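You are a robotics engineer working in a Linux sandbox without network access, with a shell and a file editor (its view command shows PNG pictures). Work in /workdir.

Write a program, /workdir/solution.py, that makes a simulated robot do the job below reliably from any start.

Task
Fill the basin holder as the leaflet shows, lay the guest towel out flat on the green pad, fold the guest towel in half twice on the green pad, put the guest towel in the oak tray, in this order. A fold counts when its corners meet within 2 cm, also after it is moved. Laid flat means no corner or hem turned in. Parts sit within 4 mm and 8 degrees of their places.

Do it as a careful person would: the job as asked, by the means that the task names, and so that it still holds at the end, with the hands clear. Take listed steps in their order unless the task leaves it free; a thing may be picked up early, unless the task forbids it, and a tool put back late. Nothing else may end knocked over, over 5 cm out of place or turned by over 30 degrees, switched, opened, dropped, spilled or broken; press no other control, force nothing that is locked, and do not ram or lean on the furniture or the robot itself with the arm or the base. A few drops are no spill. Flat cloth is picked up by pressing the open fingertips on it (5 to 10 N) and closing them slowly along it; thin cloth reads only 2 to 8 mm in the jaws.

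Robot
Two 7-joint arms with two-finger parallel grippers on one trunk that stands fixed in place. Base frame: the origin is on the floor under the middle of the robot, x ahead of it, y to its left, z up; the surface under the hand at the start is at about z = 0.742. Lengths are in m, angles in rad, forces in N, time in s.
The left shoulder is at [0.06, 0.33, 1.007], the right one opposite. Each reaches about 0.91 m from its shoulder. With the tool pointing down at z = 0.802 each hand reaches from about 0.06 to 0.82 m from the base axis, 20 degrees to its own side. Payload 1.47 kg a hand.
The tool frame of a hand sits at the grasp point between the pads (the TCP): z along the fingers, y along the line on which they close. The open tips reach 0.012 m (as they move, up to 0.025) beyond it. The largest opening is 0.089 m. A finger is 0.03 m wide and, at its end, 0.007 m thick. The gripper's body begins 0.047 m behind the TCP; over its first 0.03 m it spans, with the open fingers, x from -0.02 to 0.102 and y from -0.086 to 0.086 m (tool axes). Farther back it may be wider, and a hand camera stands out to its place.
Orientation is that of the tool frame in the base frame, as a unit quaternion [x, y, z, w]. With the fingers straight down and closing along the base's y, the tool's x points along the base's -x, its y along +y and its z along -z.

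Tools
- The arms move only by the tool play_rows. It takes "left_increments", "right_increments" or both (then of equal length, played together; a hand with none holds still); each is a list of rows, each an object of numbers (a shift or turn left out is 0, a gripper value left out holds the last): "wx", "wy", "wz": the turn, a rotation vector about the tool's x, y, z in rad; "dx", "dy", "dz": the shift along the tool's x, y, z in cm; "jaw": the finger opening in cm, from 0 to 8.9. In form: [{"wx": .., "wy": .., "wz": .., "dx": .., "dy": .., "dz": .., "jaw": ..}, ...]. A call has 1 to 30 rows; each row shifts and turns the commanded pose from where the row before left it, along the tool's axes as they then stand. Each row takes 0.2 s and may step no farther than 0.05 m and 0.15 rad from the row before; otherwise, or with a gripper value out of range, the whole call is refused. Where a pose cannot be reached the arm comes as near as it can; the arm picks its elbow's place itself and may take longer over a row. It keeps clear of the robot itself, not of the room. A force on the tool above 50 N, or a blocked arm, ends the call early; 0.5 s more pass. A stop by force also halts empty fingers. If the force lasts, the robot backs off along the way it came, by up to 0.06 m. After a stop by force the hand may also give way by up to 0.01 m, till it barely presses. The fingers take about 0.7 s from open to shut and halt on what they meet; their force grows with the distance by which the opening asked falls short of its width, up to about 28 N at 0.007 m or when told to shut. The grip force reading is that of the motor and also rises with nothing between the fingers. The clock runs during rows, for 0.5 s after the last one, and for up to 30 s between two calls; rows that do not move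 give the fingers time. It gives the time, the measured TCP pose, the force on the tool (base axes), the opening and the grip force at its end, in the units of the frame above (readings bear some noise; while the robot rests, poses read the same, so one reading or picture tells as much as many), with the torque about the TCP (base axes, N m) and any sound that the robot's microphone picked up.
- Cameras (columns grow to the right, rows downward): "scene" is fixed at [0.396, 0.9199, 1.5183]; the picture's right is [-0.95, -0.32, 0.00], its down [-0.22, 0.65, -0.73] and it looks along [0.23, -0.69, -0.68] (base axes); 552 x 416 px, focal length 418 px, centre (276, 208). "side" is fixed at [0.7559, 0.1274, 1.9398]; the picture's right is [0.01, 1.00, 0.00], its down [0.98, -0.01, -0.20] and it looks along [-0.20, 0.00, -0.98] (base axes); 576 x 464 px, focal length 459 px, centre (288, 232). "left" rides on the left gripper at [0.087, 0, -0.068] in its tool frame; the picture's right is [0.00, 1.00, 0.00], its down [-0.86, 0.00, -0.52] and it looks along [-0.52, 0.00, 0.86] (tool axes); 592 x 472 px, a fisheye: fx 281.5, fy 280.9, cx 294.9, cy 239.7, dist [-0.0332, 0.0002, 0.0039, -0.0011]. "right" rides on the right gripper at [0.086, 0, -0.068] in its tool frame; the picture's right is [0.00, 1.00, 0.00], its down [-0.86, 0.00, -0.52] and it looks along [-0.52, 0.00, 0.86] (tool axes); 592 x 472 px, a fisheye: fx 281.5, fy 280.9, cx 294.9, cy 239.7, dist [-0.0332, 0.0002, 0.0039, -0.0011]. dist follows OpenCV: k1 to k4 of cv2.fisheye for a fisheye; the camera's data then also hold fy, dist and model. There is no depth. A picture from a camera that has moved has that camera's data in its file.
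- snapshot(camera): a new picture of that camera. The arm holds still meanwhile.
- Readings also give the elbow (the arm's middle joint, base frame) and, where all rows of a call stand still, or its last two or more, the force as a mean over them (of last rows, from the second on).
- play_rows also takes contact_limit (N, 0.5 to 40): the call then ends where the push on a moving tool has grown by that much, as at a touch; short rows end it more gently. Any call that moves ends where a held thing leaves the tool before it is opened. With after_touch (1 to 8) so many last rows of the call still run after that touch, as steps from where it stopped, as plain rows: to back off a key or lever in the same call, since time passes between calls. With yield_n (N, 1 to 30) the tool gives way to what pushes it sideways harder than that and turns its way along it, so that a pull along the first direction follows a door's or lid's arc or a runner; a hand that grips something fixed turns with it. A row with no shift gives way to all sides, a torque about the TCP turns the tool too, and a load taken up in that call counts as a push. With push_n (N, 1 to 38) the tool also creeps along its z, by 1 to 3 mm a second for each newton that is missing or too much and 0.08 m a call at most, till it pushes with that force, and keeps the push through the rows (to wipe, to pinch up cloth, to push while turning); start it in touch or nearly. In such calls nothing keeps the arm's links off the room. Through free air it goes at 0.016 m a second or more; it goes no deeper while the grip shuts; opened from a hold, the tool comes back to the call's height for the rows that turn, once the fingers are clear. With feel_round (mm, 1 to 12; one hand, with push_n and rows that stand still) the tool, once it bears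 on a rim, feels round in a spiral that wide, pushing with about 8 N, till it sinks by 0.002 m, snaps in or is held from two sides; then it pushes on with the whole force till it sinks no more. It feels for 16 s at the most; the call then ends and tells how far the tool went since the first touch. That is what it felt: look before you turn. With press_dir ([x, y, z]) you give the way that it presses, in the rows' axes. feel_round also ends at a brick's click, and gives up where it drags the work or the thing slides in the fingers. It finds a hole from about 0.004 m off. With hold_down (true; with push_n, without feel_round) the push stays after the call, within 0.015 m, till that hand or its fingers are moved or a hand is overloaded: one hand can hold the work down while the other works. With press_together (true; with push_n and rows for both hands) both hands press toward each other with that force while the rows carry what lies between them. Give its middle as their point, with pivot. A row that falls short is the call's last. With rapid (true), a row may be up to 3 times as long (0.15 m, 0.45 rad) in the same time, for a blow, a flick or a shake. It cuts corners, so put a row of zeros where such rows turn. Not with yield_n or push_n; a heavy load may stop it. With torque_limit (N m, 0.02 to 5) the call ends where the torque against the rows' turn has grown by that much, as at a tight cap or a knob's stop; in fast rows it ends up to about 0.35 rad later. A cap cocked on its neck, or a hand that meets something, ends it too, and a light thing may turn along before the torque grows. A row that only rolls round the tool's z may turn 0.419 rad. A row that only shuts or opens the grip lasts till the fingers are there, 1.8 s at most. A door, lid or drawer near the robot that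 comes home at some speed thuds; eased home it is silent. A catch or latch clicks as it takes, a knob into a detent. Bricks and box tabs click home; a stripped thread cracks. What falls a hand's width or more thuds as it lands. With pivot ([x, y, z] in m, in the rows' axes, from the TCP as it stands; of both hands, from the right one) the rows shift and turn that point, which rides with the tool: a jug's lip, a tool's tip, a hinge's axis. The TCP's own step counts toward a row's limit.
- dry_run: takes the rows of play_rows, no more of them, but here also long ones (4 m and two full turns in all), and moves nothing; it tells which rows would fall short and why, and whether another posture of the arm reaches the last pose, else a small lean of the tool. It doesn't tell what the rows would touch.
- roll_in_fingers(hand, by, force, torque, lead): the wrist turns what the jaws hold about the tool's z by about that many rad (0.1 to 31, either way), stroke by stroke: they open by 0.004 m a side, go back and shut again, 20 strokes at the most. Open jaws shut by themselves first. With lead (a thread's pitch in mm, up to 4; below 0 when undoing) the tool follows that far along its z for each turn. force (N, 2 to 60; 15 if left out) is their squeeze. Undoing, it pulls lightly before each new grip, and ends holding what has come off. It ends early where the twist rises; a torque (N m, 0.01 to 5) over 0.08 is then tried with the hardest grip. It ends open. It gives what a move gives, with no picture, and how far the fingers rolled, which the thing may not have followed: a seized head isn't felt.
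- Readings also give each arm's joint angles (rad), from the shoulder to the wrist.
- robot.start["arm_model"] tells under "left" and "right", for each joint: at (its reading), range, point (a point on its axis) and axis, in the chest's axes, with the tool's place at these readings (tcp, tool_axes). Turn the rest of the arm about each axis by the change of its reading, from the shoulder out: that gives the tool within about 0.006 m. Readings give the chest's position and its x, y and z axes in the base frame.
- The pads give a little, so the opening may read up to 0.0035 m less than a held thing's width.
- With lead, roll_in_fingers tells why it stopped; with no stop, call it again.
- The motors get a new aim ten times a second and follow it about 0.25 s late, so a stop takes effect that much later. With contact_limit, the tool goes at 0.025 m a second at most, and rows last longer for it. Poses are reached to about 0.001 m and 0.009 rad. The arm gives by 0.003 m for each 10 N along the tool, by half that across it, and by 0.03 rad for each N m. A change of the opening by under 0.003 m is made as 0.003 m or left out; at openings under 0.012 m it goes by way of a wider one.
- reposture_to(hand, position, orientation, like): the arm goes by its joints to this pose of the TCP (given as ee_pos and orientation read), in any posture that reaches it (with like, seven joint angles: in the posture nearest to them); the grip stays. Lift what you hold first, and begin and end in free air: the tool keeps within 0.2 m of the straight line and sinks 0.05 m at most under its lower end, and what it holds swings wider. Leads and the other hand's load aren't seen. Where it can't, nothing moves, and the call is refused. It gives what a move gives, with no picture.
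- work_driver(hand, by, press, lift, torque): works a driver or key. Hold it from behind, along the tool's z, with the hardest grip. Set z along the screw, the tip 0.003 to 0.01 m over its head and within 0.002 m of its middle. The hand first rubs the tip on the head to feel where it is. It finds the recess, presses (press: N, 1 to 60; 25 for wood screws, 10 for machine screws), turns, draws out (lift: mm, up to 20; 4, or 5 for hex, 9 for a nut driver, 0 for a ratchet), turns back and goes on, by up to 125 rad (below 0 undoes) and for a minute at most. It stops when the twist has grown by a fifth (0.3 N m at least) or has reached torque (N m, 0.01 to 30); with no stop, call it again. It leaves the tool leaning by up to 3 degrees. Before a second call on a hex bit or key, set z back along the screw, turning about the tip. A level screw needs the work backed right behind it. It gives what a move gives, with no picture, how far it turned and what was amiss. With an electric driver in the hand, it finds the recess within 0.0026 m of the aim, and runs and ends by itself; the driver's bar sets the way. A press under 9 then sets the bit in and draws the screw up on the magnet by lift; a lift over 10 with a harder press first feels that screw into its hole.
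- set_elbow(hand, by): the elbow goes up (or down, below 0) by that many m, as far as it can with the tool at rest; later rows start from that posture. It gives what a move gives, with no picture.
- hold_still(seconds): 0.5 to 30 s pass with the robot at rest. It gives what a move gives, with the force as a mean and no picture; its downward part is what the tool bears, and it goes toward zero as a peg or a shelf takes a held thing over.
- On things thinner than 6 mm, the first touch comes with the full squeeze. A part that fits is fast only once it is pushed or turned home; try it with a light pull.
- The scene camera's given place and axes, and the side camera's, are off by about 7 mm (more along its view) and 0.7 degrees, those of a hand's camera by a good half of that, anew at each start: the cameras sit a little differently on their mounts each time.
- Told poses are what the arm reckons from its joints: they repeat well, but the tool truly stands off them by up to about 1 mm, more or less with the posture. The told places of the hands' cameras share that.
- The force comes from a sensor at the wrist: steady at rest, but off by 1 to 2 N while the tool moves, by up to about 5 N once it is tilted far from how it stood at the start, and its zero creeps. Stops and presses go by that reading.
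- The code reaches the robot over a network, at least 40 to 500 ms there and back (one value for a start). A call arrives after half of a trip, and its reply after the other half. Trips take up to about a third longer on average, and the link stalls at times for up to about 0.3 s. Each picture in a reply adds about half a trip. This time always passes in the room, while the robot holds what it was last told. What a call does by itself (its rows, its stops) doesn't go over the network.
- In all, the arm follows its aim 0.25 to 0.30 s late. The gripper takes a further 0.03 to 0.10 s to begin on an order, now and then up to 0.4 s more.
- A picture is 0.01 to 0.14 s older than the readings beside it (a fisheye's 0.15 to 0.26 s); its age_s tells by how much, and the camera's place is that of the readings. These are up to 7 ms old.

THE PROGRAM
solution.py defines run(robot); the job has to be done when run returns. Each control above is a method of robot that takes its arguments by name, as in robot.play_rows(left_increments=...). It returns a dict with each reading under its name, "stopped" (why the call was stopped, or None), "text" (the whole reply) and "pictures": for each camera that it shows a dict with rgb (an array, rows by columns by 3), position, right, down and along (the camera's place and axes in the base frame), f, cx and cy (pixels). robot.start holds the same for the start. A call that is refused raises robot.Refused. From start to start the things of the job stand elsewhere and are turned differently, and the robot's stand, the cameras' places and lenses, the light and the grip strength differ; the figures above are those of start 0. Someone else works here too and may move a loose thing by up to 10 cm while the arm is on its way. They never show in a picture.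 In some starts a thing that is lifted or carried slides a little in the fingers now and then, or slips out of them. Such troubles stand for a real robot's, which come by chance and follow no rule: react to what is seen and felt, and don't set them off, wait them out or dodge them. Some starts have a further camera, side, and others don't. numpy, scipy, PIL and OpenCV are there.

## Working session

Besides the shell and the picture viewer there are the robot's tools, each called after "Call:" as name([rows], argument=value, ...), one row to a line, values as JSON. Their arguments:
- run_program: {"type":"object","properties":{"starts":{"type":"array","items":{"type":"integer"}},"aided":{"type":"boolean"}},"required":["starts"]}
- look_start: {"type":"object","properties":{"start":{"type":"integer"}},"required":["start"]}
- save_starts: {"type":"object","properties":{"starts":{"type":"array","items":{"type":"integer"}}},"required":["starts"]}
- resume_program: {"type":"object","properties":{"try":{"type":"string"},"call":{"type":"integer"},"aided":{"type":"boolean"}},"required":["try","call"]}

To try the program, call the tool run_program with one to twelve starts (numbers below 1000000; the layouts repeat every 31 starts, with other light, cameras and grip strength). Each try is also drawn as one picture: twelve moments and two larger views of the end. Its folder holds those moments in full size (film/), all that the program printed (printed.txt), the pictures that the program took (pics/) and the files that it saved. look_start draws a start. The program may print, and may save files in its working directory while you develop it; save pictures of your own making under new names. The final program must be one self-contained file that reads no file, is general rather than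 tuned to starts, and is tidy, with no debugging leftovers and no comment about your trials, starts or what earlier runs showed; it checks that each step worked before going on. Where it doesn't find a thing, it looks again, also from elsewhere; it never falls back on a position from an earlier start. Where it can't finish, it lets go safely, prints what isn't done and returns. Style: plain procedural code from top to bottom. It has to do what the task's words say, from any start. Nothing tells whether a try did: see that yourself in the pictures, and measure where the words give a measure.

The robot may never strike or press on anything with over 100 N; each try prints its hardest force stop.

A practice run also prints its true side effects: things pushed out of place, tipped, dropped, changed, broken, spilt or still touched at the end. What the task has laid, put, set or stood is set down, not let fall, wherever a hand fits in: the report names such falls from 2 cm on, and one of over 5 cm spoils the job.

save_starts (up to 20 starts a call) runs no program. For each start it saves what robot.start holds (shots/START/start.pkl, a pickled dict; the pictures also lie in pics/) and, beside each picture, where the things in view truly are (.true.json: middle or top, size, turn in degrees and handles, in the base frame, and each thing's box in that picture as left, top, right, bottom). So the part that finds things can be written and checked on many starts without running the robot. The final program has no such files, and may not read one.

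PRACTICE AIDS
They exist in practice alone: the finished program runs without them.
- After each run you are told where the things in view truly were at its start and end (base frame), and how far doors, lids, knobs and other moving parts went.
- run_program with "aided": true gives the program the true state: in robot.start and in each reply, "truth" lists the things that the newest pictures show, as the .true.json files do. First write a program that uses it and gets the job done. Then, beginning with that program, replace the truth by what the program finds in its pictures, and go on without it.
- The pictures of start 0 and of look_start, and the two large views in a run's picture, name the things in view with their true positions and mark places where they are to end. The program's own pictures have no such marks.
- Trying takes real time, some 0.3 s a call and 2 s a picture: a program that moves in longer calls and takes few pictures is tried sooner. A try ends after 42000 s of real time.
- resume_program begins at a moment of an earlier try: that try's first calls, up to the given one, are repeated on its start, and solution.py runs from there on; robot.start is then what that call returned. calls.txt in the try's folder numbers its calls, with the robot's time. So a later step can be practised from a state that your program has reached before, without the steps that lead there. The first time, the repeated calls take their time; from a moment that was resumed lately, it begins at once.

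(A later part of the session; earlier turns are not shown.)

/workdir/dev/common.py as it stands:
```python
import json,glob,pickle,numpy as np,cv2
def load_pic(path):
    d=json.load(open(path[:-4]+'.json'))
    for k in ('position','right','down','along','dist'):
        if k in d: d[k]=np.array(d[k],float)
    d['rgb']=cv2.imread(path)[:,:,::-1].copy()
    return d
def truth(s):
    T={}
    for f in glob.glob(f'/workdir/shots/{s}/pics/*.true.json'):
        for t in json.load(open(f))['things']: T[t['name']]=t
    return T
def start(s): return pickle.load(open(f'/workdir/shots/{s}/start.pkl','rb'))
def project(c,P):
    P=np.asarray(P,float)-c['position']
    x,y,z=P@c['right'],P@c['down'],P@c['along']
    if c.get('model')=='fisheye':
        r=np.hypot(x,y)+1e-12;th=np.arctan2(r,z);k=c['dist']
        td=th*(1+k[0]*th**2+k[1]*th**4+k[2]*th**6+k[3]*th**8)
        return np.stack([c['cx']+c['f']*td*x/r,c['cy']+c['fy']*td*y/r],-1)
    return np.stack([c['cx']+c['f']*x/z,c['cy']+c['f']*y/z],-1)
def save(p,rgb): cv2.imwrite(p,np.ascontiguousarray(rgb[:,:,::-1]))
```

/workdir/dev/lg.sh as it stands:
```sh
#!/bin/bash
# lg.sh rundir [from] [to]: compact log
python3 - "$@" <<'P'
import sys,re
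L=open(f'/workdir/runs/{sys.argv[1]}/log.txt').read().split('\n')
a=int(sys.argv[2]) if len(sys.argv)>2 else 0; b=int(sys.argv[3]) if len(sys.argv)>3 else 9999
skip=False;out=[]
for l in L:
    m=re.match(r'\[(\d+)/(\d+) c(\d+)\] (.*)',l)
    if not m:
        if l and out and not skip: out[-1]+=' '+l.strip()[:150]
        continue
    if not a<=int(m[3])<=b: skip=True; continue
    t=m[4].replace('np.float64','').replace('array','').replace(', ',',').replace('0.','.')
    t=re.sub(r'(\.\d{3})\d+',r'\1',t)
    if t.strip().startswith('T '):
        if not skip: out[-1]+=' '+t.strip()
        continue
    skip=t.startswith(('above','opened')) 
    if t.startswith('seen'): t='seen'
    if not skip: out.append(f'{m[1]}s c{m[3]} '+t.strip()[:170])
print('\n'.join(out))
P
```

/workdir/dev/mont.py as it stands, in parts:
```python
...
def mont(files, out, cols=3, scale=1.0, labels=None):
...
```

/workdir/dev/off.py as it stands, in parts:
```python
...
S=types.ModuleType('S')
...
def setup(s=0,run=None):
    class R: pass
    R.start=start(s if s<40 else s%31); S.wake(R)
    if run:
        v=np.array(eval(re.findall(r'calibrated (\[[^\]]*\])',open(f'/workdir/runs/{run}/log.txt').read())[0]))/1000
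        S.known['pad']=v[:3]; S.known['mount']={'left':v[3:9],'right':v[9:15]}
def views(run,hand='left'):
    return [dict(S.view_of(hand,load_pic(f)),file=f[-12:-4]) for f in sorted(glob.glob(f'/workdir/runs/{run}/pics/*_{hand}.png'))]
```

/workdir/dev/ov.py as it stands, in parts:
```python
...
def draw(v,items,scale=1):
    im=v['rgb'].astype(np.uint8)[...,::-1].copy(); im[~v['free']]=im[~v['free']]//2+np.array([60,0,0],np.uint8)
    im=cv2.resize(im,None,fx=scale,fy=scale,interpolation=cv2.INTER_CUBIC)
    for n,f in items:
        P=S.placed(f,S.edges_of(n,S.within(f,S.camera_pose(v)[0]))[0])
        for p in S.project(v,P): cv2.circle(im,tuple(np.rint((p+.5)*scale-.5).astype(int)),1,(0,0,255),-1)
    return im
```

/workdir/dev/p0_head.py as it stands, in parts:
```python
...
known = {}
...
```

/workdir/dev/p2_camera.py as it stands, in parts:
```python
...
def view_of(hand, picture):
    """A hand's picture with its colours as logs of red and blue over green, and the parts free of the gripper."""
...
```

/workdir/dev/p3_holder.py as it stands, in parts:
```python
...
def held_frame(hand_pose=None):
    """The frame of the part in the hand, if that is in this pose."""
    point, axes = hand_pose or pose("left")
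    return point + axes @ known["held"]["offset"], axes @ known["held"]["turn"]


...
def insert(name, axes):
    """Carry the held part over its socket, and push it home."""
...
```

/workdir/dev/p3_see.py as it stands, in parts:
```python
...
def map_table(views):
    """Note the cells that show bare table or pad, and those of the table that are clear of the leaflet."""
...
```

```bash
cd /workdir && cat dev/off.py dev/ov.py dev/mont.py; ls runs/017_start1 runs/017_start1/pics | head -40; dev/lg.sh 017_start1 | grep -v 'locate\|seated?' | head -90
```

```text
# offline harness: from off import *  -> S (namespace of the program's parts)
import sys,re,glob,types; sys.path.insert(0,'/workdir/dev')
from common import load_pic,truth,start
from mont import mont
import numpy as np,cv2
np.set_printoptions(precision=4,suppress=True,linewidth=200)
S=types.ModuleType('S')
import os
src=''.join(open(f'/workdir/dev/{n}.py').read() for n in('p0_head','p1_motion','p2_camera','p3_see','p3_holder','p4_towel') if os.path.exists(f'/workdir/dev/{n}.py'))
S.dbg=lambda *a:None; S.dbg_state=S.dbg_map=S.dbg_fit=S.dbg_truth=S.dbg
exec(compile(src,'S','exec'),S.__dict__)
def setup(s=0,run=None):
    class R: pass
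    R.start=start(s if s<40 else s%31); S.wake(R)
    if run:
        v=np.array(eval(re.findall(r'calibrated (\[[^\]]*\])',open(f'/workdir/runs/{run}/log.txt').read())[0]))/1000
        S.known['pad']=v[:3]; S.known['mount']={'left':v[3:9],'right':v[9:15]}
def views(run,hand='left'):
    return [dict(S.view_of(hand,load_pic(f)),file=f[-12:-4]) for f in sorted(glob.glob(f'/workdir/runs/{run}/pics/*_{hand}.png'))]
# ov.py run start pic name ... : overlay
import sys; sys.path.insert(0,'/workdir/dev')
from off import *
def pic(run,n,hand='left'): return S.view_of(hand,load_pic(f'/workdir/runs/{run}/pics/{n:03d}_{hand}.png'))
def draw(v,items,scale=1):
    im=v['rgb'].astype(np.uint8)[...,::-1].copy(); im[~v['free']]=im[~v['free']]//2+np.array([60,0,0],np.uint8)
    im=cv2.resize(im,None,fx=scale,fy=scale,interpolation=cv2.INTER_CUBIC)
    for n,f in items:
        P=S.placed(f,S.edges_of(n,S.within(f,S.camera_pose(v)[0]))[0])
        for p in S.project(v,P): cv2.circle(im,tuple(np.rint((p+.5)*scale-.5).astype(int)),1,(0,0,255),-1)
    return im
import sys, cv2, numpy as np
def mont(files, out, cols=3, scale=1.0, labels=None):
    ims=[]
    for i,f in enumerate(files):
        im=cv2.imread(f) if isinstance(f,str) else f
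        if im is None: im=np.zeros((100,100,3),np.uint8)
        im=cv2.resize(im,None,fx=scale,fy=scale,interpolation=cv2.INTER_AREA if scale<1 else cv2.INTER_CUBIC)
        lab=labels[i] if labels else (f[-34:] if isinstance(f,str) else str(i))
        cv2.putText(im,str(lab),(4,14),0,0.45,(0,0,255),1)
        ims.append(im)
    h=max(i.shape[0] for i in ims); w=max(i.shape[1] for i in ims)
    rows=(len(ims)+cols-1)//cols
    M=np.zeros((rows*h,cols*w,3),np.uint8)
    for k,im in enumerate(ims):
        M[k//cols*h:k//cols*h+im.shape[0],k%cols*w:k%cols*w+im.shape[1]]=im
    cv2.imwrite(out,M)
if __name__=='__main__':
    mont(sys.argv[4:],sys.argv[1],int(sys.argv[2]),float(sys.argv[3]))
runs/017_start1:
calls.txt
film
film.png
joints.txt
log.txt
pics
printed.txt
snaps.txt
solution.py

runs/017_start1/pics:
000_left.json
000_left.png
000_right.json
000_right.png
000_scene.json
000_scene.png
000_side.json
000_side.png
005_left.json
005_left.png
006_right.json
006_right.png
009_left.json
009_left.png
010_right.json
010_right.png
014_left.json
014_left.png
016_left.json
016_left.png
019_left.json
019_left.png
022_left.json
022_left.png
028_left.json
028_left.png
032_left.json
032_left.png
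25s c15 calibrated [677.9,.4,2.8,.0,-1.0,-.3,-2.4,2.4,-1.1,-.7,.2,3.0,-.2,3.5,1.3] [191,198,145,144,109,109,206,160,79] .166
25s c15 stock ERR tube[-1,1,0] beak[-1,1,-1] blue[-2,0,-1] pink[-2,0,-1] soap[-1,0,0] yaw2.2 hold[-2,0,1] yaw-.3
25s c15 plan toothbrush tube [(([.851,.38 ,.819]),(.0),(.5)),(([.73 ,.304,.828]),(1.57),(.5))]
36s c17 track toothbrush tube [-.001 -.002  .   ] 1.0
42s c22 gripped .019 ERR tube[-2,-1,0] tilt0 foot.74
42s c22 carry at .046 .015
48s c25 hold [. . .] .0 .0 px .0
48s c25 hold ERR tube[-1,-2,0] tilt0 foot.786
48s c25 track basin holder [ .    -.002 -.001] .75
53s c27 ! play_rows stopped in row 11 (left hand): the force on the tool changed by as much as was asked; the commanded pose now lies on the row's line,as far along as t
53s c28 pushed -.001 ERR tube[-1,-2,0] tilt0 foot.748
60s c34 released ERR tube[2,-1,1] tilt0 foot.748
60s c34 track basin holder [-.003 -.    -.   ] .99
60s c34 plan tooth beaker [(([.555,.472,.812]),(.26),(.0)),(([.677,.312,.821]),(.0),(.0))]
64s c36 track tooth beaker [-.001 -.002  .   ] .89
71s c41 gripped .054 ERR beak[-2,-1,-1] tilt0 foot.74
71s c41 carry at .046 .014
76s c44 hold [.    .    .001] .01 .86 px 1.2
76s c44 hold ERR beak[-3,-1,0] tilt0 foot.786
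76s c44 track basin holder [.002 .    .   ] .79
79s c46 ! play_rows stopped in row 6 (left hand): the force on the tool changed by as much as was asked; the commanded pose now lies on the row's line,as far along as th
79s c47 pushed .020 ERR beak[-2,0,-1] tilt0 foot.77
87s c48 ! play_rows the left tool went since the first touch: [-.001,-.004,-.021]
87s c48 ! play_rows stopped in row 10 (left hand): it sank and bears again,or is held from two sides; the commanded pose is now the measured one
87s c48 felt -.001 ERR beak[-3,-1,-1] tilt0 foot.748
92s c53 released ERR beak[-2,4,1] tilt0 foot.748
92s c53 track basin holder [ .001 -.003  .   ] .86
92s c53 plan mouthwash bottle [(([.697,.47 ,.8  ]),(.26),(.1)),(([.626,.316,.81 ]),(.0),(.1))]
95s c55 track mouthwash bottle [-.001 -.002  .   ] .77
101s c60 gripped .029 ERR blue[-2,-1,0] tilt0 foot.74
101s c60 carry at .122 .027
107s c63 hold [ .001 -.    -.001] .08 .97 px 1.9
107s c63 hold ERR blue[-4,-1,1] tilt0 foot.862
107s c63 track basin holder [-.    -.001 -.   ] .99
109s c65 hold [. . .] .0 .0 px .0
109s c65 hold ERR blue[-5,0,2] tilt5 foot.778
109s c65 track basin holder [ . -.  .] .0
109s c65 TROUBLE the holder is no longer where it was
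109s c65 carry at .1 .01
114s c68 hold [. . .] .0 .9 px 1.0
114s c68 hold ERR blue[-4,0,1] tilt5 foot.838
119s c70 ! play_rows stopped in row 9 (left hand): the force on the tool changed by as much as was asked; the commanded pose now lies on the row's line,as far along as th
130s c79 track basin holder [. . .] .95
130s c79 stock ERR tube[-1,0,1] beak[-2,0,1] blue[-1,0,-1] pink[-1,0,-1] soap[-1,0,0] yaw1.8 hold[-1,0,0] yaw-.3
130s c79 plan mouthwash bottle [(([.565,.206,.802]),(-.26),(.1)),(([.626,.316,.809]),(-.26),(.1))]
135s c81 track mouthwash bottle [-.002 -.     .   ] .8
141s c86 gripped .029 ERR blue[-2,0,-1] tilt0 foot.742
141s c86 carry at .046 .01
146s c89 hold [. . .] .0 .0 px .0
146s c89 hold ERR blue[-1,0,0] tilt0 foot.785
146s c89 track basin holder [-. -. -.] .0
146s c89 TROUBLE the holder is no longer where it was
146s c89 carry at .046 .011
151s c92 hold [ . -.  .] .09 .95 px 9.8
151s c92 hold ERR blue[-5,-3,0] tilt0 foot.786
155s c94 ! play_rows stopped in row 9 (left hand): the force on the tool changed by as much as was asked; the commanded pose now lies on the row's line,as far along as th
167s c103 track basin holder [ . -.  .] .93
167s c103 stock ERR tube[-1,0,2] beak[-2,0,1] blue[-2,-1,-1] pink[-1,0,-1] soap[-1,0,0] yaw1.4 hold[-1,0,1] yaw-.3
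167s c103 plan mouthwash bottle [(([.525,.563,.8  ]),(.52),(.1)),(([.626,.316,.81 ]),(-.26),(.1))]
173s c105 track mouthwash bottle [ .    -.001  .   ] .78
179s c110 gripped .029 ERR blue[-1,-1,-1] tilt0 foot.74
179s c110 carry at .046 .009
185s c113 hold [. . .] .0 .0 px .0
185s c113 hold ERR blue[-2,-1,0] tilt0 foot.786
185s c113 track basin holder [-.001 -.    -.   ] .0
185s c113 TROUBLE the holder is no longer where it was
185s c113 carry at .046 .009
189s c116 hold [ .001  .    -.003] .07 .89 px 13.8
189s c116 hold ERR blue[-4,0,3] tilt0 foot.786
192s c118 ! play_rows stopped in row 8 (left hand): the force on the tool changed by as much as was asked; the commanded pose now lies on the row's line,as far along as th
204s c127 track basin holder [-.  .  .] .95
204s c127 stock ERR tube[-1,0,2] beak[-2,0,1] blue[-1,-1,-1] pink[-1,0,-1] soap[-1,0,0] yaw1.7 hold[-1,0,1] yaw-.3
204s c127 plan mouthwash bottle [(([.566,.207,.802]),(-.26),(.1)),(([.626,.316,.81 ]),(-.26),(.1))]
209s c129 track mouthwash bottle [-.002 -.     .   ] .77
215s c134 gripped .029 ERR blue[-2,-1,0] tilt0 foot.742
215s c134 carry at .046 .01
220s c137 hold [. . .] .0 .0 px .0
220s c137 hold ERR blue[-3,0,0] tilt0 foot.786
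220s c137 track basin holder [-.001 -.    -.   ] .0
220s c137 TROUBLE the holder is no longer where it was
220s c137 carry at .046 .011
225s c140 hold [ .001 -.     .   ] .09 .97 px 9.1
225s c140 hold ERR blue[-4,-4,-1] tilt0 foot.785
229s c142 ! play_rows stopped in row 9 (left hand): the force on the tool changed by as much as was asked; the commanded pose now lies on the row's line,as far along as th
241s c151 track basin holder [-. -. -.] .94
241s c151 stock ERR tube[-1,0,2] beak[-2,0,1] blue[-2,-1,-1] pink[-2,0,-1] soap[-1,0,0] yaw2.1 hold[-1,0,1] yaw-.3
241s c151 plan mouthwash bottle [(([.522,.565,.8  ]),(.52),(.1)),(([.626,.316,.81 ]),(-.26),(.1))]
247s c153 track mouthwash bottle [ .    -.001  .   ] .8
253s c158 gripped .029 ERR blue[-2,-2,-1] tilt0 foot.74
253s c158 carry at .046 .01
```

```bash
cd /workdir && cat >> dev/ov.py <<'E'
def snaps(run):
    """list of (snap dict, picture number)"""
    L=[eval(l) for l in open(f'/workdir/runs/{run}/snaps.txt')]
    F=sorted(f for f in glob.glob(f'/workdir/runs/{run}/pics/*.png') if not f.split('/')[-1].startswith('000'))
    assert len(L)==len(F),(len(L),len(F))
    return {d['n']:dict(d,file=f) for d,f in zip(L,F)}
def restore(sn):
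    from scipy.spatial.transform import Rotation
    S.known['frames']={k:(np.array(v[0]),np.array(v[1])) for k,v in sn['frames'].items()}
    S.known['seated']=list(sn['seated'])
    S.known.pop('held',None)
    if sn['held']: S.known['held']={k:(np.array(v) if k in('offset','turn') else v) for k,v in sn['held'].items()}
    r=dict(S.known['reply'])
    for h in S.HANDS:
        r[h+'_ee_pos']=sn['pose'][h][0]; r[h+'_orientation']=Rotation.from_matrix(np.array(sn['pose'][h][1])).as_quat(); r[h+'_opening']=sn['open'][h]
    S.known['reply']=r
    hand='left' if 'left' in sn['file'] else 'right'
    return S.view_of(hand,load_pic(sn['file']))
def prep(run):
    s=int(run.split('start')[1]); setup(s,run)
    V=views(run)[:6]; views(run,'right')
    S.map_table(V)
    return snaps(run)
E
cat > /tmp/a.py <<'E'
import sys; sys.path.insert(0,'/workdir/dev')
from ov import *
ims=[];lab=[]
for run,ns in (('017_start1',[25,65,89]),):
    sn=prep(run)
    for n in ns:
        v=restore(sn[n]); it=[(S.HOLDER,S.known['frames'][S.HOLDER])]
        if 'held' in S.known: it.append((S.known['held']['name'],S.held_frame()))
        ims.append(draw(v,it)); lab.append(f'{run} {n}')
mont(ims,'/workdir/v/a.png',3,1.0,lab)
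E
python3 /tmp/a.py
```

```text
(no output)
```

View /workdir/v/a.png

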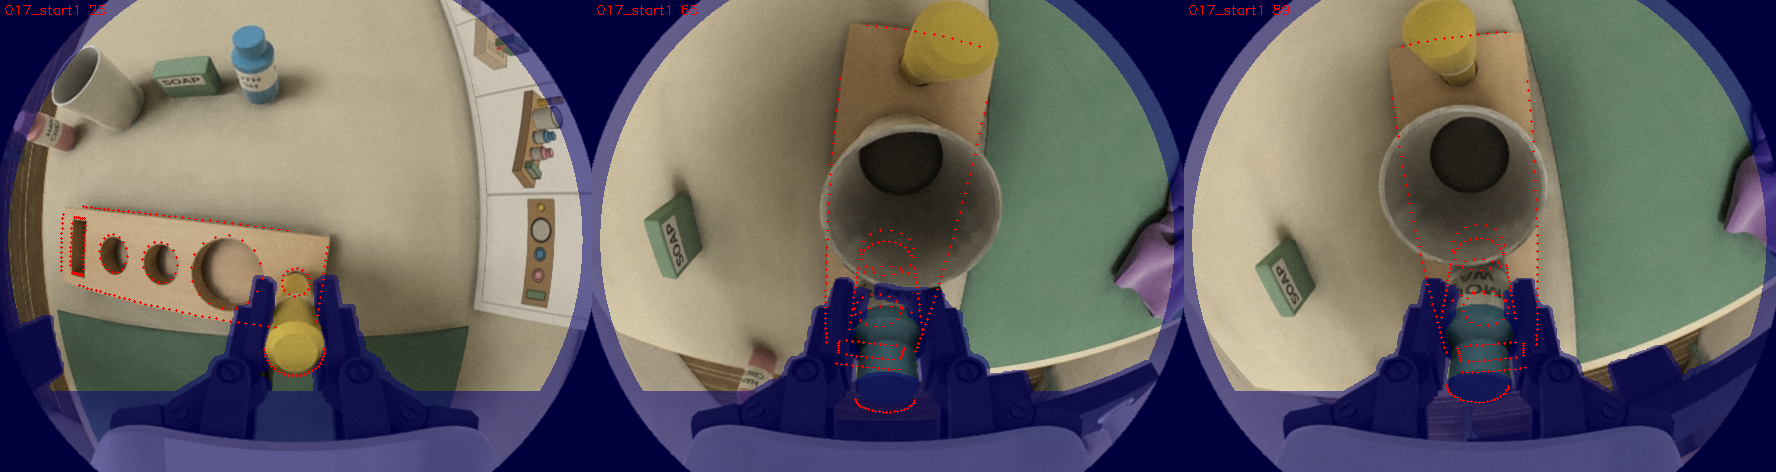

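```bash
cd /workdir && for s in 9 13 18; do echo == $s; dev/lg.sh 017_start$s | grep 'TROUBLE\|FAILED\|END\|felt\|nudge\|left the tool\|passed its\|reach' | cut -c1-130| awk '{k=$0; sub(/^[0-9]+s c[0-9]+ /,"",k); if(k!=p)print; p=k}'; done; dev/lg.sh 017_start13 | grep -v 'seated?' | sed -n '20,75p'
```

```text
== 9
149s c80 TROUBLE the holder is no longer where it was
328s c177 felt -.002 ERR soap[0,1,0] tilt1 foot.748 yaw-.2
334s c182 TROUBLE the wrapped soap is not seen in its socket
346s c189 nudge .141 .204 (([.44 ,.352,.771]),([[-.557, .831,-.   ], [ 0.831,  0.557,  0.   ], [ 0.   ,  0.   , -1.   ]]))
365s c197 nudged ERR hold[0,1,1] tilt1 foot.74 yaw-.1
377s c203 END ['toothbrush tube','tooth beaker','mouthwash bottle','hand cream bottle','wrapped soap'] .200
== 13
112s c59 TROUBLE the holder is no longer where it was
178s c94 TROUBLE the holder does not stay in its place
189s c99 FAILED the tooth beaker found no footing
== 18
100s c57 TROUBLE the fingers missed the mouthwash bottle
495s c264 FAILED not all parts could be put in the holder
56s c27 locate hand cream bottle (([.594,.563,.74 ]),np.False_) [((.79),0),((.78),0),((.42),0)]
56s c27 locate wrapped soap (([.643,.537,.74 ]),np.False_) [((.84),0),((.42),0),((.37),0)]
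56s c27 stock ERR tube[-1,-1,0] beak[-1,-1,-1] blue[-1,0,-1] pink[-1,-1,-1] soap[-1,-1,0] yaw-.8 hold[-1,-1,0] yaw.3
56s c27 plan toothbrush tube [(([.711,.547,.82 ]),(.26),(.1)),(([.664,.444,.829]),(1.83),(.1))]
67s c29 track toothbrush tube [-.001 -.     .   ] .86
72s c34 gripped .018 ERR tube[-2,-1,0] tilt0 foot.74
72s c34 carry at .046 .016
79s c37 hold [ .001  .    -.   ] .03 .83 px 4.0
79s c37 hold ERR tube[0,-3,0] tilt0 foot.785
79s c37 track basin holder [ .001 -.001  .001] .98
83s c39 ! play_rows stopped in row 10 (left hand): the force on the tool changed by as much as was asked; the commanded pose now lies on the row's line,as far along as t
83s c40 pushed -.001 ERR tube[0,-2,0] tilt0 foot.748
90s c46 released ERR tube[4,0,2] tilt0 foot.748
90s c46 track basin holder [-.005 -.001 -.   ] .98
90s c46 plan tooth beaker [(([.804,.379,.812]),(.0),(.3)),(([.607,.434,.821]),(.26),(.3))]
95s c48 track tooth beaker [-.001 -.001  .   ] .87
101s c53 gripped .054 ERR beak[-2,0,-1] tilt0 foot.74
101s c53 carry at .122 .013
108s c56 hold [ .003  .    -.002] .01 .72 px 3.6
108s c56 hold ERR beak[-2,-1,-1] tilt0 foot.862
108s c56 track basin holder [-.001  .    -.   ] .0
108s c56 locate basin holder (([.653,.441,.74 ]),np.False_) [((.45),0),((.14),0)]
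108s c56 carry at .046 .013
112s c59 hold [ .004  .    -.003] .02 .72 px 3.8
112s c59 hold ERR beak[-1,0,0] tilt1 foot.786
112s c59 track basin holder [-.     .001 -.   ] .0
112s c59 locate basin holder (([.676,.457,.734]),np.False_) [((.19),0),((.14),0)]
112s c59 TROUBLE the holder is no longer where it was
112s c59 carry at .046 .014
117s c62 hold [ .004  .001 -.003] .01 .76 px 2.9
117s c62 hold ERR beak[-1,0,-1] tilt1 foot.785
121s c64 ! play_rows stopped in row 9 (left hand): the force on the tool changed by as much as was asked; the commanded pose now lies on the row's line,as far along as th
132s c73 track basin holder [ .     .002 -.   ] .6
132s c73 locate basin holder (([.633,.44 ,.74 ]),np.False_) [((.97),0),((.62),0),((.45),0)]
132s c73 locate tooth beaker (([.579,.314,.742]),np.False_) [((.9),0),((.31),0),((.3),1)]
132s c73 locate mouthwash bottle (([.424,.547,.74 ]),np.False_) [((.74),0),((.74),0),((.42),0)]
132s c73 locate hand cream bottle (([.594,.563,.74 ]),np.False_) [((.82),0),((.81),0),((.48),1)]
132s c73 locate wrapped soap (([.642,.537,.74 ]),np.False_) [((.88),0),((.43),0),((.37),1)]
132s c73 stock ERR tube[0,-1,1] beak[-1,-1,-1] blue[-1,0,-1] pink[-1,-1,-1] soap[-2,-1,0] yaw-.3 hold[-1,-1,0] yaw-.0
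132s c73 plan tooth beaker [(([.579,.314,.814]),(.0),(.0)),(([.684,.447,.821]),(.26),(.0))]
139s c75 track tooth beaker [-.001 -.     .   ] .98
145s c80 gripped .054 ERR beak[-2,-1,-1] tilt1 foot.742
145s c80 carry at .046 .013
150s c83 hold [-.001  .001  .001] .01 .71 px 1.8
150s c83 hold ERR beak[-2,-1,0] tilt1 foot.785
150s c83 track basin holder [ .002 -.001  .   ] .0
150s c83 locate basin holder (([.768,.459,.74 ]),np.False_) [((.48),0),((.31),0)]
150s c83 carry at .122 .013
162s c87 hold [ . -.  .] .03 .91 px 3.0
162s c87 hold ERR beak[2,1,0] tilt1 foot.861
162s c87 track basin holder [-.     .001 -.001] .65
162s c87 locate basin holder (([.672,.446,.739]),np.False_) [((.74),0),((.57),0)]
165s c89 hold [ .003 -.    -.   ] .04 .41 px 4.3
165s c89 hold ERR beak[-8,-3,-20] tilt30 foot.787
165s c89 track basin holder [.002 .003 .   ] .0
165s c89 locate basin holder (([.667,.443,.74 ]),np.False_) [((.98),0),((.77),0),((.0),0)]
```

```bash
cd /workdir && cat > dev/show.py <<'E'
# show.py scale cols run:n,n,n run:n,n
import sys; sys.path.insert(0,'/workdir/dev')
from ov import *
ims=[];lab=[]
for a in sys.argv[3:]:
    run,ns=a.split(':'); run=run if '_' in run else '017_start'+run
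    sn=prep(run)
    for n in map(int,ns.split(',')):
        n=min(sn,key=lambda k:abs(k-n))
        v=restore(sn[n]); it=list(S.known['frames'].items())
        if 'held' in S.known: it.append((S.known['held']['name'],S.held_frame()))
        ims.append(draw(v,it)); lab.append(f'{run} {n}')
mont(ims,'/workdir/v/a.png',int(sys.argv[2]),float(sys.argv[1]),lab)
E
python3 dev/show.py 0.8 4 13:56,59,83,87,89 18:52,57 9:182; dev/lg.sh 017_start18 50 60 | grep -v 'seated?\|locate'
```

```text
89s c51 released ERR beak[0,-1,1] tilt1 foot.749
89s c51 track basin holder [-.  . -.] .86
89s c51 plan mouthwash bottle [(([.911,.133,.823]),(-.26),(1.0)),(([.581,.393,.823]),(-1.31),(1.0))]
94s c53 track mouthwash bottle [-.001  .     .   ] .78
100s c57 TROUBLE the fingers missed the mouthwash bottle
```

View /workdir/v/a.png

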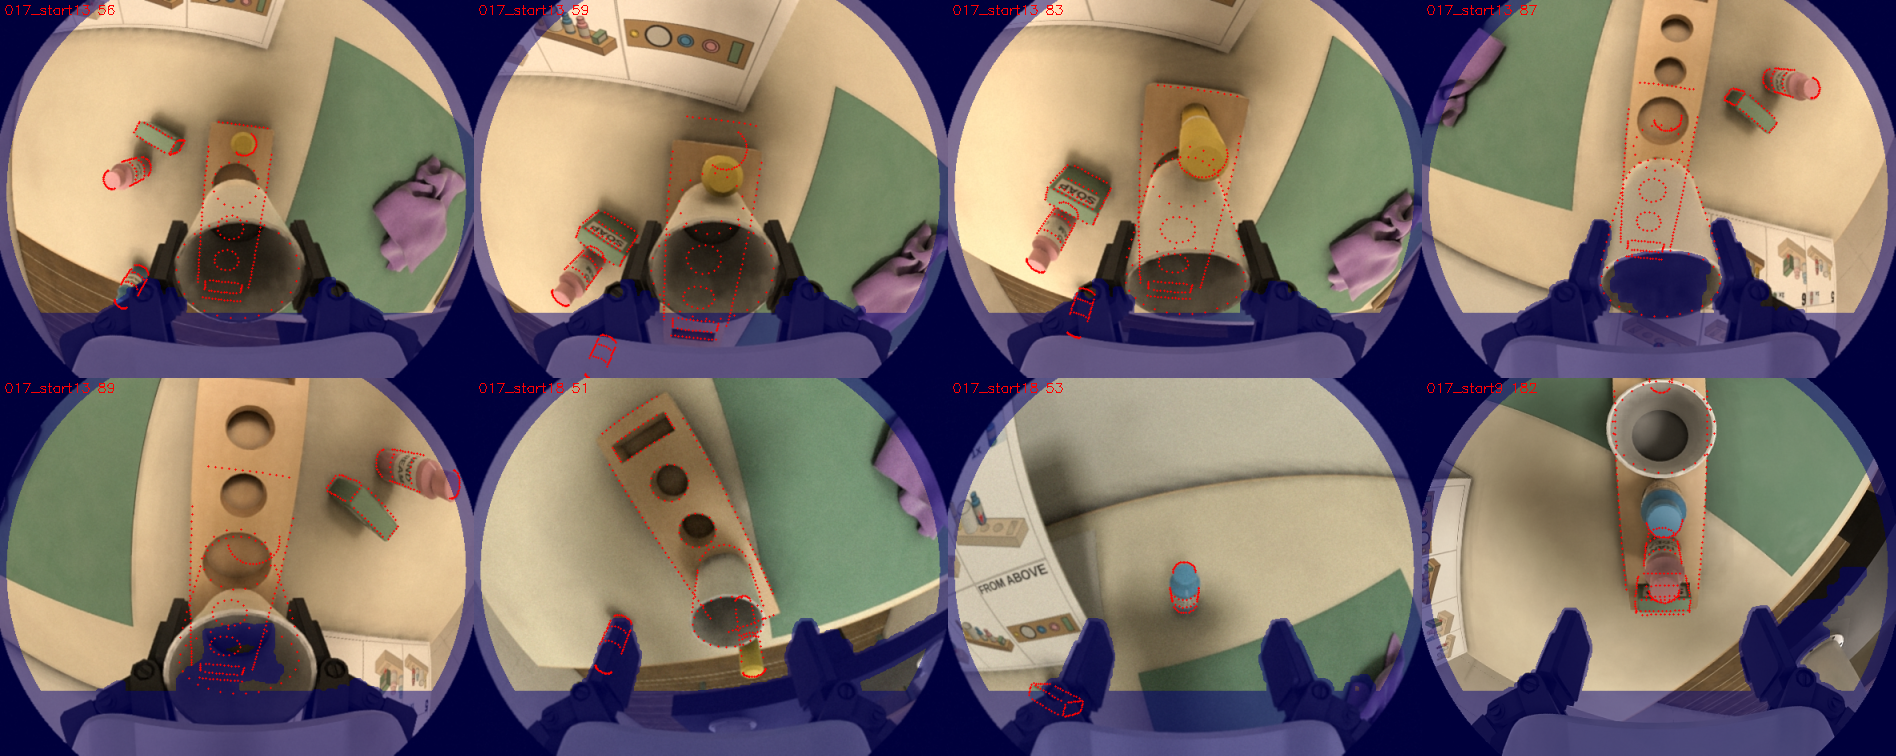

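```bash
cd /workdir && sed -n 52,60p runs/017_start18/joints.txt | cut -c1-110; sed -n 52,62p runs/017_start18/calls.txt | cut -c1-200; for s in 23 25 26 29 43 55; do echo == $s; dev/lg.sh 017_start$s | grep 'TROUBLE\|FAILED\|END\|felt\|nudge\|left the tool\|passed its\|reach' | cut -c1-110| awk '{k=$0; sub(/^[0-9]+s c[0-9]+ /,"",k); if(k!=p)print; p=k}'; done
```

```text
74 play_rows l [0.91,0.13,0.89] [0.39,1.22,-0.25,0.85,0.91,0.12,-0.68] e1.06 r [0.4,-0.4,1.02] [-0.02,-0.45,-0
75 play_rows l [0.62,0.24,1.06] [1.91,0.13,-1.77,1.97,0.08,0.76,0.12] e1.30 r [0.4,-0.4,1.02] [-0.02,-0.45,-0.
77 reposture_to l [0.62,0.24,1.06] [0.18,-0.02,0.0,1.96,-0.11,0.76,0.25] e1.30 r [0.4,-0.4,1.02] [-0.02,-0.45,
78 play_rows l [0.53,0.47,1.06] [0.02,-0.29,-0.32,2.22,0.06,0.77,-0.35] e1.30 r [0.4,-0.4,1.02] [-0.02,-0.45,-
80 play_rows l [0.45,0.38,1.06] [0.26,-0.36,-0.42,2.12,0.06,1.31,-1.35] e1.30 r [0.4,-0.4,1.02] [-0.02,-0.45,-
82 play_rows l [0.84,0.15,0.89] [0.34,0.93,0.01,1.22,1.52,-0.07,-1.48] e1.14 r [0.4,-0.4,1.02] [-0.02,-0.45,-0
84 play_rows l [0.91,0.13,0.89] [0.45,1.24,-0.4,0.83,1.1,0.18,-0.74] e1.06 r [0.4,-0.4,1.02] [-0.02,-0.45,-0.1
85 play_rows l [0.91,0.13,0.86] [0.44,1.3,-0.36,0.79,1.11,0.15,-0.77] e1.04 r [0.4,-0.4,1.02] [-0.02,-0.45,-0.
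86 play_rows l [0.91,0.13,0.82] [0.41,1.4,-0.32,0.7,1.1,0.11,-0.78] e1.01 r [0.4,-0.4,1.02] [-0.02,-0.45,-0.15
52 93.7 s play_rows
53 94.0 s snapshot
54 95.7 s play_rows
55 96.9 s play_rows
56 99.3 s play_rows
57 100.5 s play_rows
58 101.7 s play_rows
59 103.2 s play_rows
60 106.0 s play_rows
61 106.3 s snapshot
62 108.8 s play_rows
== 23
76s c43 TROUBLE the holder is no longer where it was
144s c83 TROUBLE the tooth beaker is no longer where it was
174s c101 TROUBLE the holder is no longer where it was
459s c272 ! play_rows stopped in row 14 (left hand): the held thing left the tool; the commanded pose is now t
459s c272 FAILED a move was cut short: stopped in row 14 (left hand): the held thing left the tool; the comman
== 25
72s c29 felt -.003 ERR tube[2,0,-1] tilt2 foot.748
164s c88 felt .004 ERR pink[-6,1,-2] tilt10 foot.754
224s c126 TROUBLE the holder is no longer where it was
229s c128 ! play_rows stopped in row 8 (left hand): the held thing left the tool; the commanded pose is now th
229s c128 FAILED a move was cut short: stopped in row 8 (left hand): the held thing left the tool; the command
== 26
50s c29 felt -.002 ERR tube[0,0,-1] tilt0 foot.748
93s c50 felt -.001 ERR beak[0,1,-1] tilt0 foot.748
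98s c55 TROUBLE the tooth beaker is not seen in its socket
131s c80 felt .012 ERR tube[-8,-1,-11] tilt9 foot.771
134s c83 TROUBLE the holder is no longer where it was
142s c87 ! play_rows left hand out of reach,approached as far as the arm can: row 3 (row 3: the arm is stretch
142s c87 FAILED a move was cut short: out of reach
== 29
142s c85 felt -.003 ERR pink[-8,1,-3] tilt5 foot.747
162s c100 TROUBLE the holder is no longer where it was
312s c186 TROUBLE the toothbrush tube is no longer where it was
348s c209 TROUBLE the holder is no longer where it was
429s c258 TROUBLE the toothbrush tube is no longer where it was
455s c273 ! play_rows left hand out of reach,approached as far as the arm can: row 4 (row 4: joint 4 at its en
455s c273 TROUBLE a move was cut short: out of reach
478s c284 TROUBLE the toothbrush tube is no longer where it was
516s c308 TROUBLE the holder is no longer where it was
547s c326 TROUBLE the toothbrush tube is no longer where it was
583s c350 TROUBLE the holder is no longer where it was
614s c370 FAILED not all parts could be put in the holder
== 43
60s c29 felt -.000 ERR tube[-1,-1,0] tilt0 foot.75
90s c48 felt -.000 ERR beak[-1,0,0] tilt0 foot.75
135s c71 TROUBLE the holder is no longer where it was
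195s c102 felt .004 ERR blue[0,0,6] tilt2 foot.749
258s c143 felt -.002 ERR soap[0,1,0] tilt1 foot.748 yaw.7
263s c148 nudge .168 .238 (([.476,.315,.77 ]),([[-.659, .752,-.   ], [ 0.752,  0.659,  0.   ], [ 0.   ,  0.   
281s c156 nudged ERR hold[0,0,2] tilt1 foot.74 yaw.0
292s c162 END ['toothbrush tube','tooth beaker','mouthwash bottle','hand cream bottle','wrapped soap'] .235
== 55
191s c92 felt .002 ERR pink[1,-3,3] tilt1 foot.75
250s c114 felt .014 ERR soap[4,-10,-7] tilt4 foot.772 yaw.1
277s c121 felt .014 ERR soap[4,-10,-8] tilt2 foot.772 yaw.4
303s c128 felt .014 ERR soap[0,-12,-7] tilt3 foot.772 yaw.2
307s c130 TROUBLE the wrapped soap does not go into its socket
356s c156 TROUBLE the holder is no longer where it was
486s c223 ! play_rows stopped in row 14 (left hand): the held thing left the tool; the commanded pose is now t
486s c223 TROUBLE a move was cut short: stopped in row 14 (left hand): the held thing left the tool; the comma
520s c244 TROUBLE the holder is no longer where it was
605s c286 TROUBLE the toothbrush tube is no longer where it was
666s c313 TROUBLE the holder is no longer where it was
701s c330 TROUBLE the toothbrush tube is no longer where it was
754s c358 TROUBLE the holder is no longer where it was
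780s c372 FAILED not all parts could be put in the holder
```

```bash
cd /workdir && python3 - <<'E'
import sys; sys.path.insert(0,'dev')
from ov import *
sn=snaps('017_start18')
for n in list(sn)[10:24]:
    print(n,[ (t['centre'],t['tilt']) for t in sn[n]['truth'] if t['name']=='mouthwash bottle'],sn[n]['open']['left'])
E
ls runs/017_start18/film | head -20; dev/lg.sh 017_start26 44 87 | grep -v 'plan\|carry at' | cut -c1-140; dev/lg.sh 017_start55 100 130 | grep -v 'locate\|seated?' | cut -c1-140
```

```text
28 [([0.923, 0.13, 0.782], 0)] 0.0192
33 [([0.923, 0.13, 0.782], 0)] 0.0884
35 [([0.923, 0.13, 0.782], 0)] 0.0884
40 [([0.923, 0.13, 0.782], 0)] 0.054
43 [([0.923, 0.13, 0.782], 0)] 0.054
46 [([0.923, 0.13, 0.782], 0)] 0.054
51 [([0.923, 0.13, 0.782], 0)] 0.088
53 [([0.923, 0.13, 0.782], 0)] 0.088
61 [([0.922, 0.129, 0.782], 0)] 0.0876
63 [([0.922, 0.129, 0.782], 0)] 0.0876
66 [([0.922, 0.129, 0.782], 0)] 0.0876
68 [([0.922, 0.129, 0.782], 0)] 0.0876
76 [([0.922, 0.129, 0.782], 0)] 0.0876
79 [([0.922, 0.129, 0.782], 0)] 0.0876
00_0s.png
01_27s.png
02_52s.png
03_79s.png
04_106s.png
05_138s.png
06_168s.png
07_213s.png
08_272s.png
09_341s.png
10_399s.png
11_496s.png
70s c44 hold [-.     .001  .   ] .01 .9 px 1.7
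70s c44 hold ERR beak[-1,0,0] tilt0 foot.84
70s c44 track basin holder [-. -. -.] .97
72s c46 hold [.    .001 .   ] .01 .89 px 1.8
72s c46 hold ERR beak[-1,0,0] tilt0 foot.782
72s c46 track basin holder [ . -.  .] .96
75s c48 ! play_rows stopped in row 7 (left hand): the force on the tool changed by as much as was asked; the commanded pose now lies on the 
75s c49 pushed .016 ERR beak[0,0,0] tilt0 foot.765
93s c50 ! play_rows the left tool went since the first touch: [.0,.000,.0]
93s c50 felt -.001 ERR beak[0,1,-1] tilt0 foot.748
98s c55 released ERR beak[0,0,1] tilt0 foot.748
98s c55 track basin holder [ .002 -.    -.001] .36
98s c55 locate basin holder (([.601,.251,.741]),np.False_) [((.8),0),((.7),0),((.67),0)]
98s c55 seated? tooth beaker [-. -.  .] .21 .0
98s c55 TROUBLE the tooth beaker is not seen in its socket
107s c63 track basin holder [-.     .    -.001] .53
107s c63 locate basin holder (([.578,.252,.74 ]),np.False_) [((.88),0),((.62),0),((.4),0)]
107s c63 seated? toothbrush tube [-.  .  .] .91 .24
107s c63 seated? tooth beaker [-.001  .    -.002] .87 .67
107s c63 seated? mouthwash bottle [-.     .001  .001] .36 .0
107s c63 seated? hand cream bottle [ .     .001 -.007] .47 .0
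107s c63 seated? wrapped soap [ .002 -.    -.006] .48 .0
107s c63 locate toothbrush tube (([.474,.25 ,.74 ]),np.False_) [((.55),0),((.52),0),((.45),0)]
107s c63 locate mouthwash bottle (([.77 ,.254,.74 ]),np.False_) [((.77),0),((.76),0),((.39),1)]
107s c63 locate hand cream bottle (([.595,.351,.74 ]),np.False_) [((.74),0),((.34),0),((.32),0)]
107s c63 locate wrapped soap (([.831,.374,.74 ]),np.False_) [((.9),0),((.5),0),((.3),0)]
107s c63 stock ERR tube[-1,-2,-8] beak[1,0,0] blue[1,0,-1] pink[-1,0,-1] soap[0,0,0] yaw.4 hold[0,0,0] yaw-.5
114s c65 track toothbrush tube [-.005  .002  .   ] .6
120s c70 gripped .018 ERR tube[-6,0,-8] tilt1 foot.748
122s c73 hold [.008 .001 .003] .16 .59 px 13.4
122s c73 hold ERR tube[-6,0,-12] tilt1 foot.794
122s c73 track basin holder [ .001 -.001  .001] .0
122s c73 locate basin holder (([.652,.25 ,.74 ]),np.False_) [((.85),0),((.52),0),((.17),0)]
126s c76 hold [ .002 -.     .   ] .02 .62 px 2.3
126s c76 hold ERR tube[-8,-1,-10] tilt9 foot.795
126s c76 track basin holder [.001 .001 .   ] .72
129s c78 ! play_rows stopped in row 6 (left hand): the force on the tool changed by as much as was asked; the commanded pose now lies on the
129s c79 pushed .018 ERR tube[-8,0,-10] tilt9 foot.777
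131s c80 ! play_rows the left tool went since the first touch: [-.001,-.000,-.005]
131s c80 ! play_rows stopped in row 8 (left hand): it sank and bears again,or is held from two sides; the commanded pose is now the measured
131s c80 felt .012 ERR tube[-8,-1,-11] tilt9 foot.771
132s c81 ! play_rows stopped in row 3 (left hand): the force on the tool changed by as much as was asked; the commanded pose now lies on the
134s c83 hold [ .04  -.002 -.022] .49 .71 px 49.1
134s c83 hold ERR tube[12,1,-2] tilt9 foot.795
134s c83 track basin holder [-.002 -.    -.   ] .0
134s c83 locate basin holder (([.61,.25,.74]),np.False_) [((.01),0),((.01),0),((.0),0)]
134s c83 TROUBLE the holder is no longer where it was
140s c86 hold [-.008  .002  .015] .14 .51 px 21.6
140s c86 hold ERR tube[-11,4,-14] tilt37 foot.871
142s c87 ! play_rows left hand out of reach,approached as far as the arm can: row 3 (row 3: the arm is stretched; short by .007 m and .017 r
142s c87 FAILED a move was cut short: out of reach
212s c104 gripped .050 ERR soap[0,0,0] tilt0 foot.74 yaw.1
212s c104 carry at .122 .028
225s c108 hold [-.006  .003  .017] .1 .84 px 15.1
225s c108 hold ERR soap[3,-9,-8] tilt1 foot.848 yaw.4
225s c108 track basin holder [ . -. -.] .96
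228s c110 hold [ .004 -.001 -.003] .01 .77 px 3.3
228s c110 hold ERR soap[3,-10,-7] tilt5 foot.784 yaw.3
228s c110 track basin holder [.    .001 .   ] .97
232s c112 ! play_rows stopped in row 6 (left hand): the force on the tool changed by as much as was asked; the commanded pose now lies on th
232s c113 pushed .015 ERR soap[4,-10,-8] tilt5 foot.772 yaw.3
250s c114 ! play_rows the left tool went since the first touch: [.000,-.000,-.000]
250s c114 felt .014 ERR soap[4,-10,-7] tilt4 foot.772 yaw.1
252s c115 ! play_rows stopped in row 2 (left hand): the force on the tool changed by as much as was asked; the commanded pose now lies on th
254s c117 hold [-.001 -.004  .   ] .02 .85 px 7.8
254s c117 hold ERR soap[4,-10,-8] tilt3 foot.793 yaw.1
254s c117 track basin holder [ . -. -.] .98
258s c119 ! play_rows stopped in row 7 (left hand): the force on the tool changed by as much as was asked; the commanded pose now lies on th
258s c120 pushed .014 ERR soap[5,-10,-7] tilt3 foot.772 yaw-.3
277s c121 ! play_rows the left tool went since the first touch: [.000,.0,-.000]
277s c121 felt .014 ERR soap[4,-10,-8] tilt2 foot.772 yaw.4
278s c122 ! play_rows stopped in row 3 (left hand): the force on the tool changed by as much as was asked; the commanded pose now lies on th
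280s c124 hold [ .    -.004 -.   ] .05 .82 px 8.7
280s c124 hold ERR soap[0,-11,-7] tilt1 foot.794 yaw.4
280s c124 track basin holder [ . -. -.] .98
285s c126 ! play_rows stopped in row 7 (left hand): the force on the tool changed by as much as was asked; the commanded pose now lies on th
285s c127 pushed .015 ERR soap[0,-12,-7] tilt3 foot.772 yaw.2
303s c128 ! play_rows the left tool went since the first touch: [-.000,-.000,-.000]
303s c128 felt .014 ERR soap[0,-12,-7] tilt3 foot.772 yaw.2
304s c129 ! play_rows stopped in row 3 (left hand): the force on the tool changed by as much as was asked; the commanded pose now lies on th
307s c130 TROUBLE the wrapped soap does not go into its socket
307s c130 carry at .1 .006
```

```bash
cd /workdir && cat > /tmp/b.py <<'E'
import sys; sys.path.insert(0,'dev')
from ov import *
first=True
for s in (1,9,13,18,23,25,26,29,43,55):
    sn=snaps(f'017_start{s}'); prev=None; carries=0
    for n,d in sn.items():
        if not d['held']: prev=None; continue
        name=d['held']['name']; t=[t for t in d['truth'] if t['name']==name]
        if not t: continue
        t=t[0]
        if first: print(t); first=False
        p,A=map(np.array,d['pose']['left'])
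        loc=(np.array(t['centre'])-p)@A
        if prev is None: carries+=1
        if prev is not None and (np.linalg.norm(loc-prev[0])>0.003 or abs(t['tilt']-prev[1])>3):
            print(s,n,name[:9],'tool d',np.round(1000*(loc-prev[0])),'world',np.round(1000*A@(loc-prev[0])),'tilt',prev[1],t['tilt'],'pitch',round(np.arcsin(A[2,0]),2),'open',d['open']['left'],'foot',t['foot_top_z'][0], 'after',prev[2])
        prev=loc,t['tilt'],n
    print(s,'carries',carries)
E
python3 /tmp/b.py
```

```text
{'name': 'toothbrush tube', 'centre': [0.857, 0.378, 0.79], 'yaw': -127.0, 'tilt': 0, 'foot_top_z': [0.74, 0.84]}
1 65 mouthwash tool d [1. 1. 0.] world [ 1. -1. -0.] tilt 0 5 pitch 0.02 open 0.0296 foot 0.778 after 63
1 210 hand crea tool d [-1. -1. -0.] world [-1.  1.  0.] tilt 0 7 pitch -0.12 open 0.0299 foot 0.838 after 207
1 237 hand crea tool d [1. 2. 0.] world [ 2.  1. -0.] tilt 0 4 pitch -0.08 open 0.0299 foot 0.781 after 234
1 271 hand crea tool d [ 0. -1. -0.] world [-0.  1.  0.] tilt 0 6 pitch -0.11 open 0.0299 foot 0.858 after 268
1 295 hand crea tool d [-0.  1. -1.] world [1. 0. 1.] tilt 0 5 pitch -0.08 open 0.0299 foot 0.781 after 292
1 333 hand crea tool d [-1. -1. -0.] world [-1.  1.  0.] tilt 0 7 pitch -0.12 open 0.0299 foot 0.783 after 330
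1 363 hand crea tool d [ 0. -0. -0.] world [1. 0. 0.] tilt 0 6 pitch -0.1 open 0.0299 foot 0.749 after 360
1 carries 15
9 64 mouthwash tool d [ 0.  1. -0.] world [1. 1. 0.] tilt 0 5 pitch -0.1 open 0.0296 foot 0.749 after 61
9 108 hand crea tool d [-0. -0. -0.] world [-0.  0.  0.] tilt 0 5 pitch -0.09 open 0.0296 foot 0.782 after 105
9 132 hand crea tool d [-0. -1.  0.] world [-1.  1. -0.] tilt 0 6 pitch -0.1 open 0.0301 foot 0.783 after 129
9 carries 8
13 89 tooth bea tool d [-10.   1. -20.] world [ 9.  3. 20.] tilt 1 30 pitch 0.0 open 0.0533 foot 0.787 after 87
13 carries 3
18 carries 2
23 101 tooth bea tool d [-1.  1.  4.] world [-0. -1. -4.] tilt 0 1 pitch 0.2 open 0.0548 foot 0.783 after 98
23 246 tooth bea tool d [-0.  1. -6.] world [-1. -1.  6.] tilt 0 1 pitch 0.2 open 0.0536 foot 0.793 after 243
23 carries 11
25 67 mouthwash tool d [-0.  0.  0.] world [-0. -0. -0.] tilt 0 6 pitch -0.12 open 0.0296 foot 0.748 after 64
25 84 hand crea tool d [0. 0. 4.] world [-0. -0. -4.] tilt 1 6 pitch -0.11 open 0.0296 foot 0.775 after 82
25 carries 6
26 76 toothbrus tool d [-0. -1.  1.] world [-0.  1. -1.] tilt 1 9 pitch -0.16 open 0.0187 foot 0.795 after 73
26 86 toothbrus tool d [-0.  0.  1.] world [-1.  0. -1.] tilt 9 37 pitch -0.65 open 0.0187 foot 0.871 after 83
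26 carries 3
29 64 mouthwash tool d [ 1. -1. -0.] world [1. 1. 0.] tilt 1 5 pitch -0.0 open 0.0291 foot 0.747 after 61
29 81 hand crea tool d [-0. -1.  3.] world [-0.  1. -3.] tilt 0 6 pitch -0.1 open 0.0291 foot 0.776 after 79
29 carries 11
43 65 mouthwash tool d [0. 0. 0.] world [ 0. -0. -0.] tilt 0 5 pitch 0.01 open 0.03 foot 0.78 after 63
43 121 hand crea tool d [-1. -0.  1.] world [-1.  0. -1.] tilt 0 6 pitch -0.11 open 0.0295 foot 0.751 after 118
43 carries 6
55 25 toothbrus tool d [-1. -1.  5.] world [-1.  1. -5.] tilt 0 0 pitch -0.0 open 0.0188 foot 0.836 after 22
55 88 hand crea tool d [-0. -1.  0.] world [-1. -0. -0.] tilt 0 5 pitch -0.08 open 0.03 foot 0.778 after 86
55 108 wrapped s tool d [1. 1. 9.] world [ 0.  1. -9.] tilt 0 1 pitch -0.0 open 0.05 foot 0.848 after 104
55 110 wrapped s tool d [-0. -0.  1.] world [-0. -0. -0.] tilt 1 5 pitch -0.1 open 0.05 foot 0.784 after 108
55 206 toothbrus tool d [-1.  0.  4.] world [-0.  1. -4.] tilt 0 0 pitch 0.0 open 0.0188 foot 0.801 after 203
55 361 toothbrus tool d [-0. -0.  0.] world [-0.  0. -0.] tilt 0 5 pitch 0.1 open 0.0192 foot 0.803 after 358
55 carries 13
```

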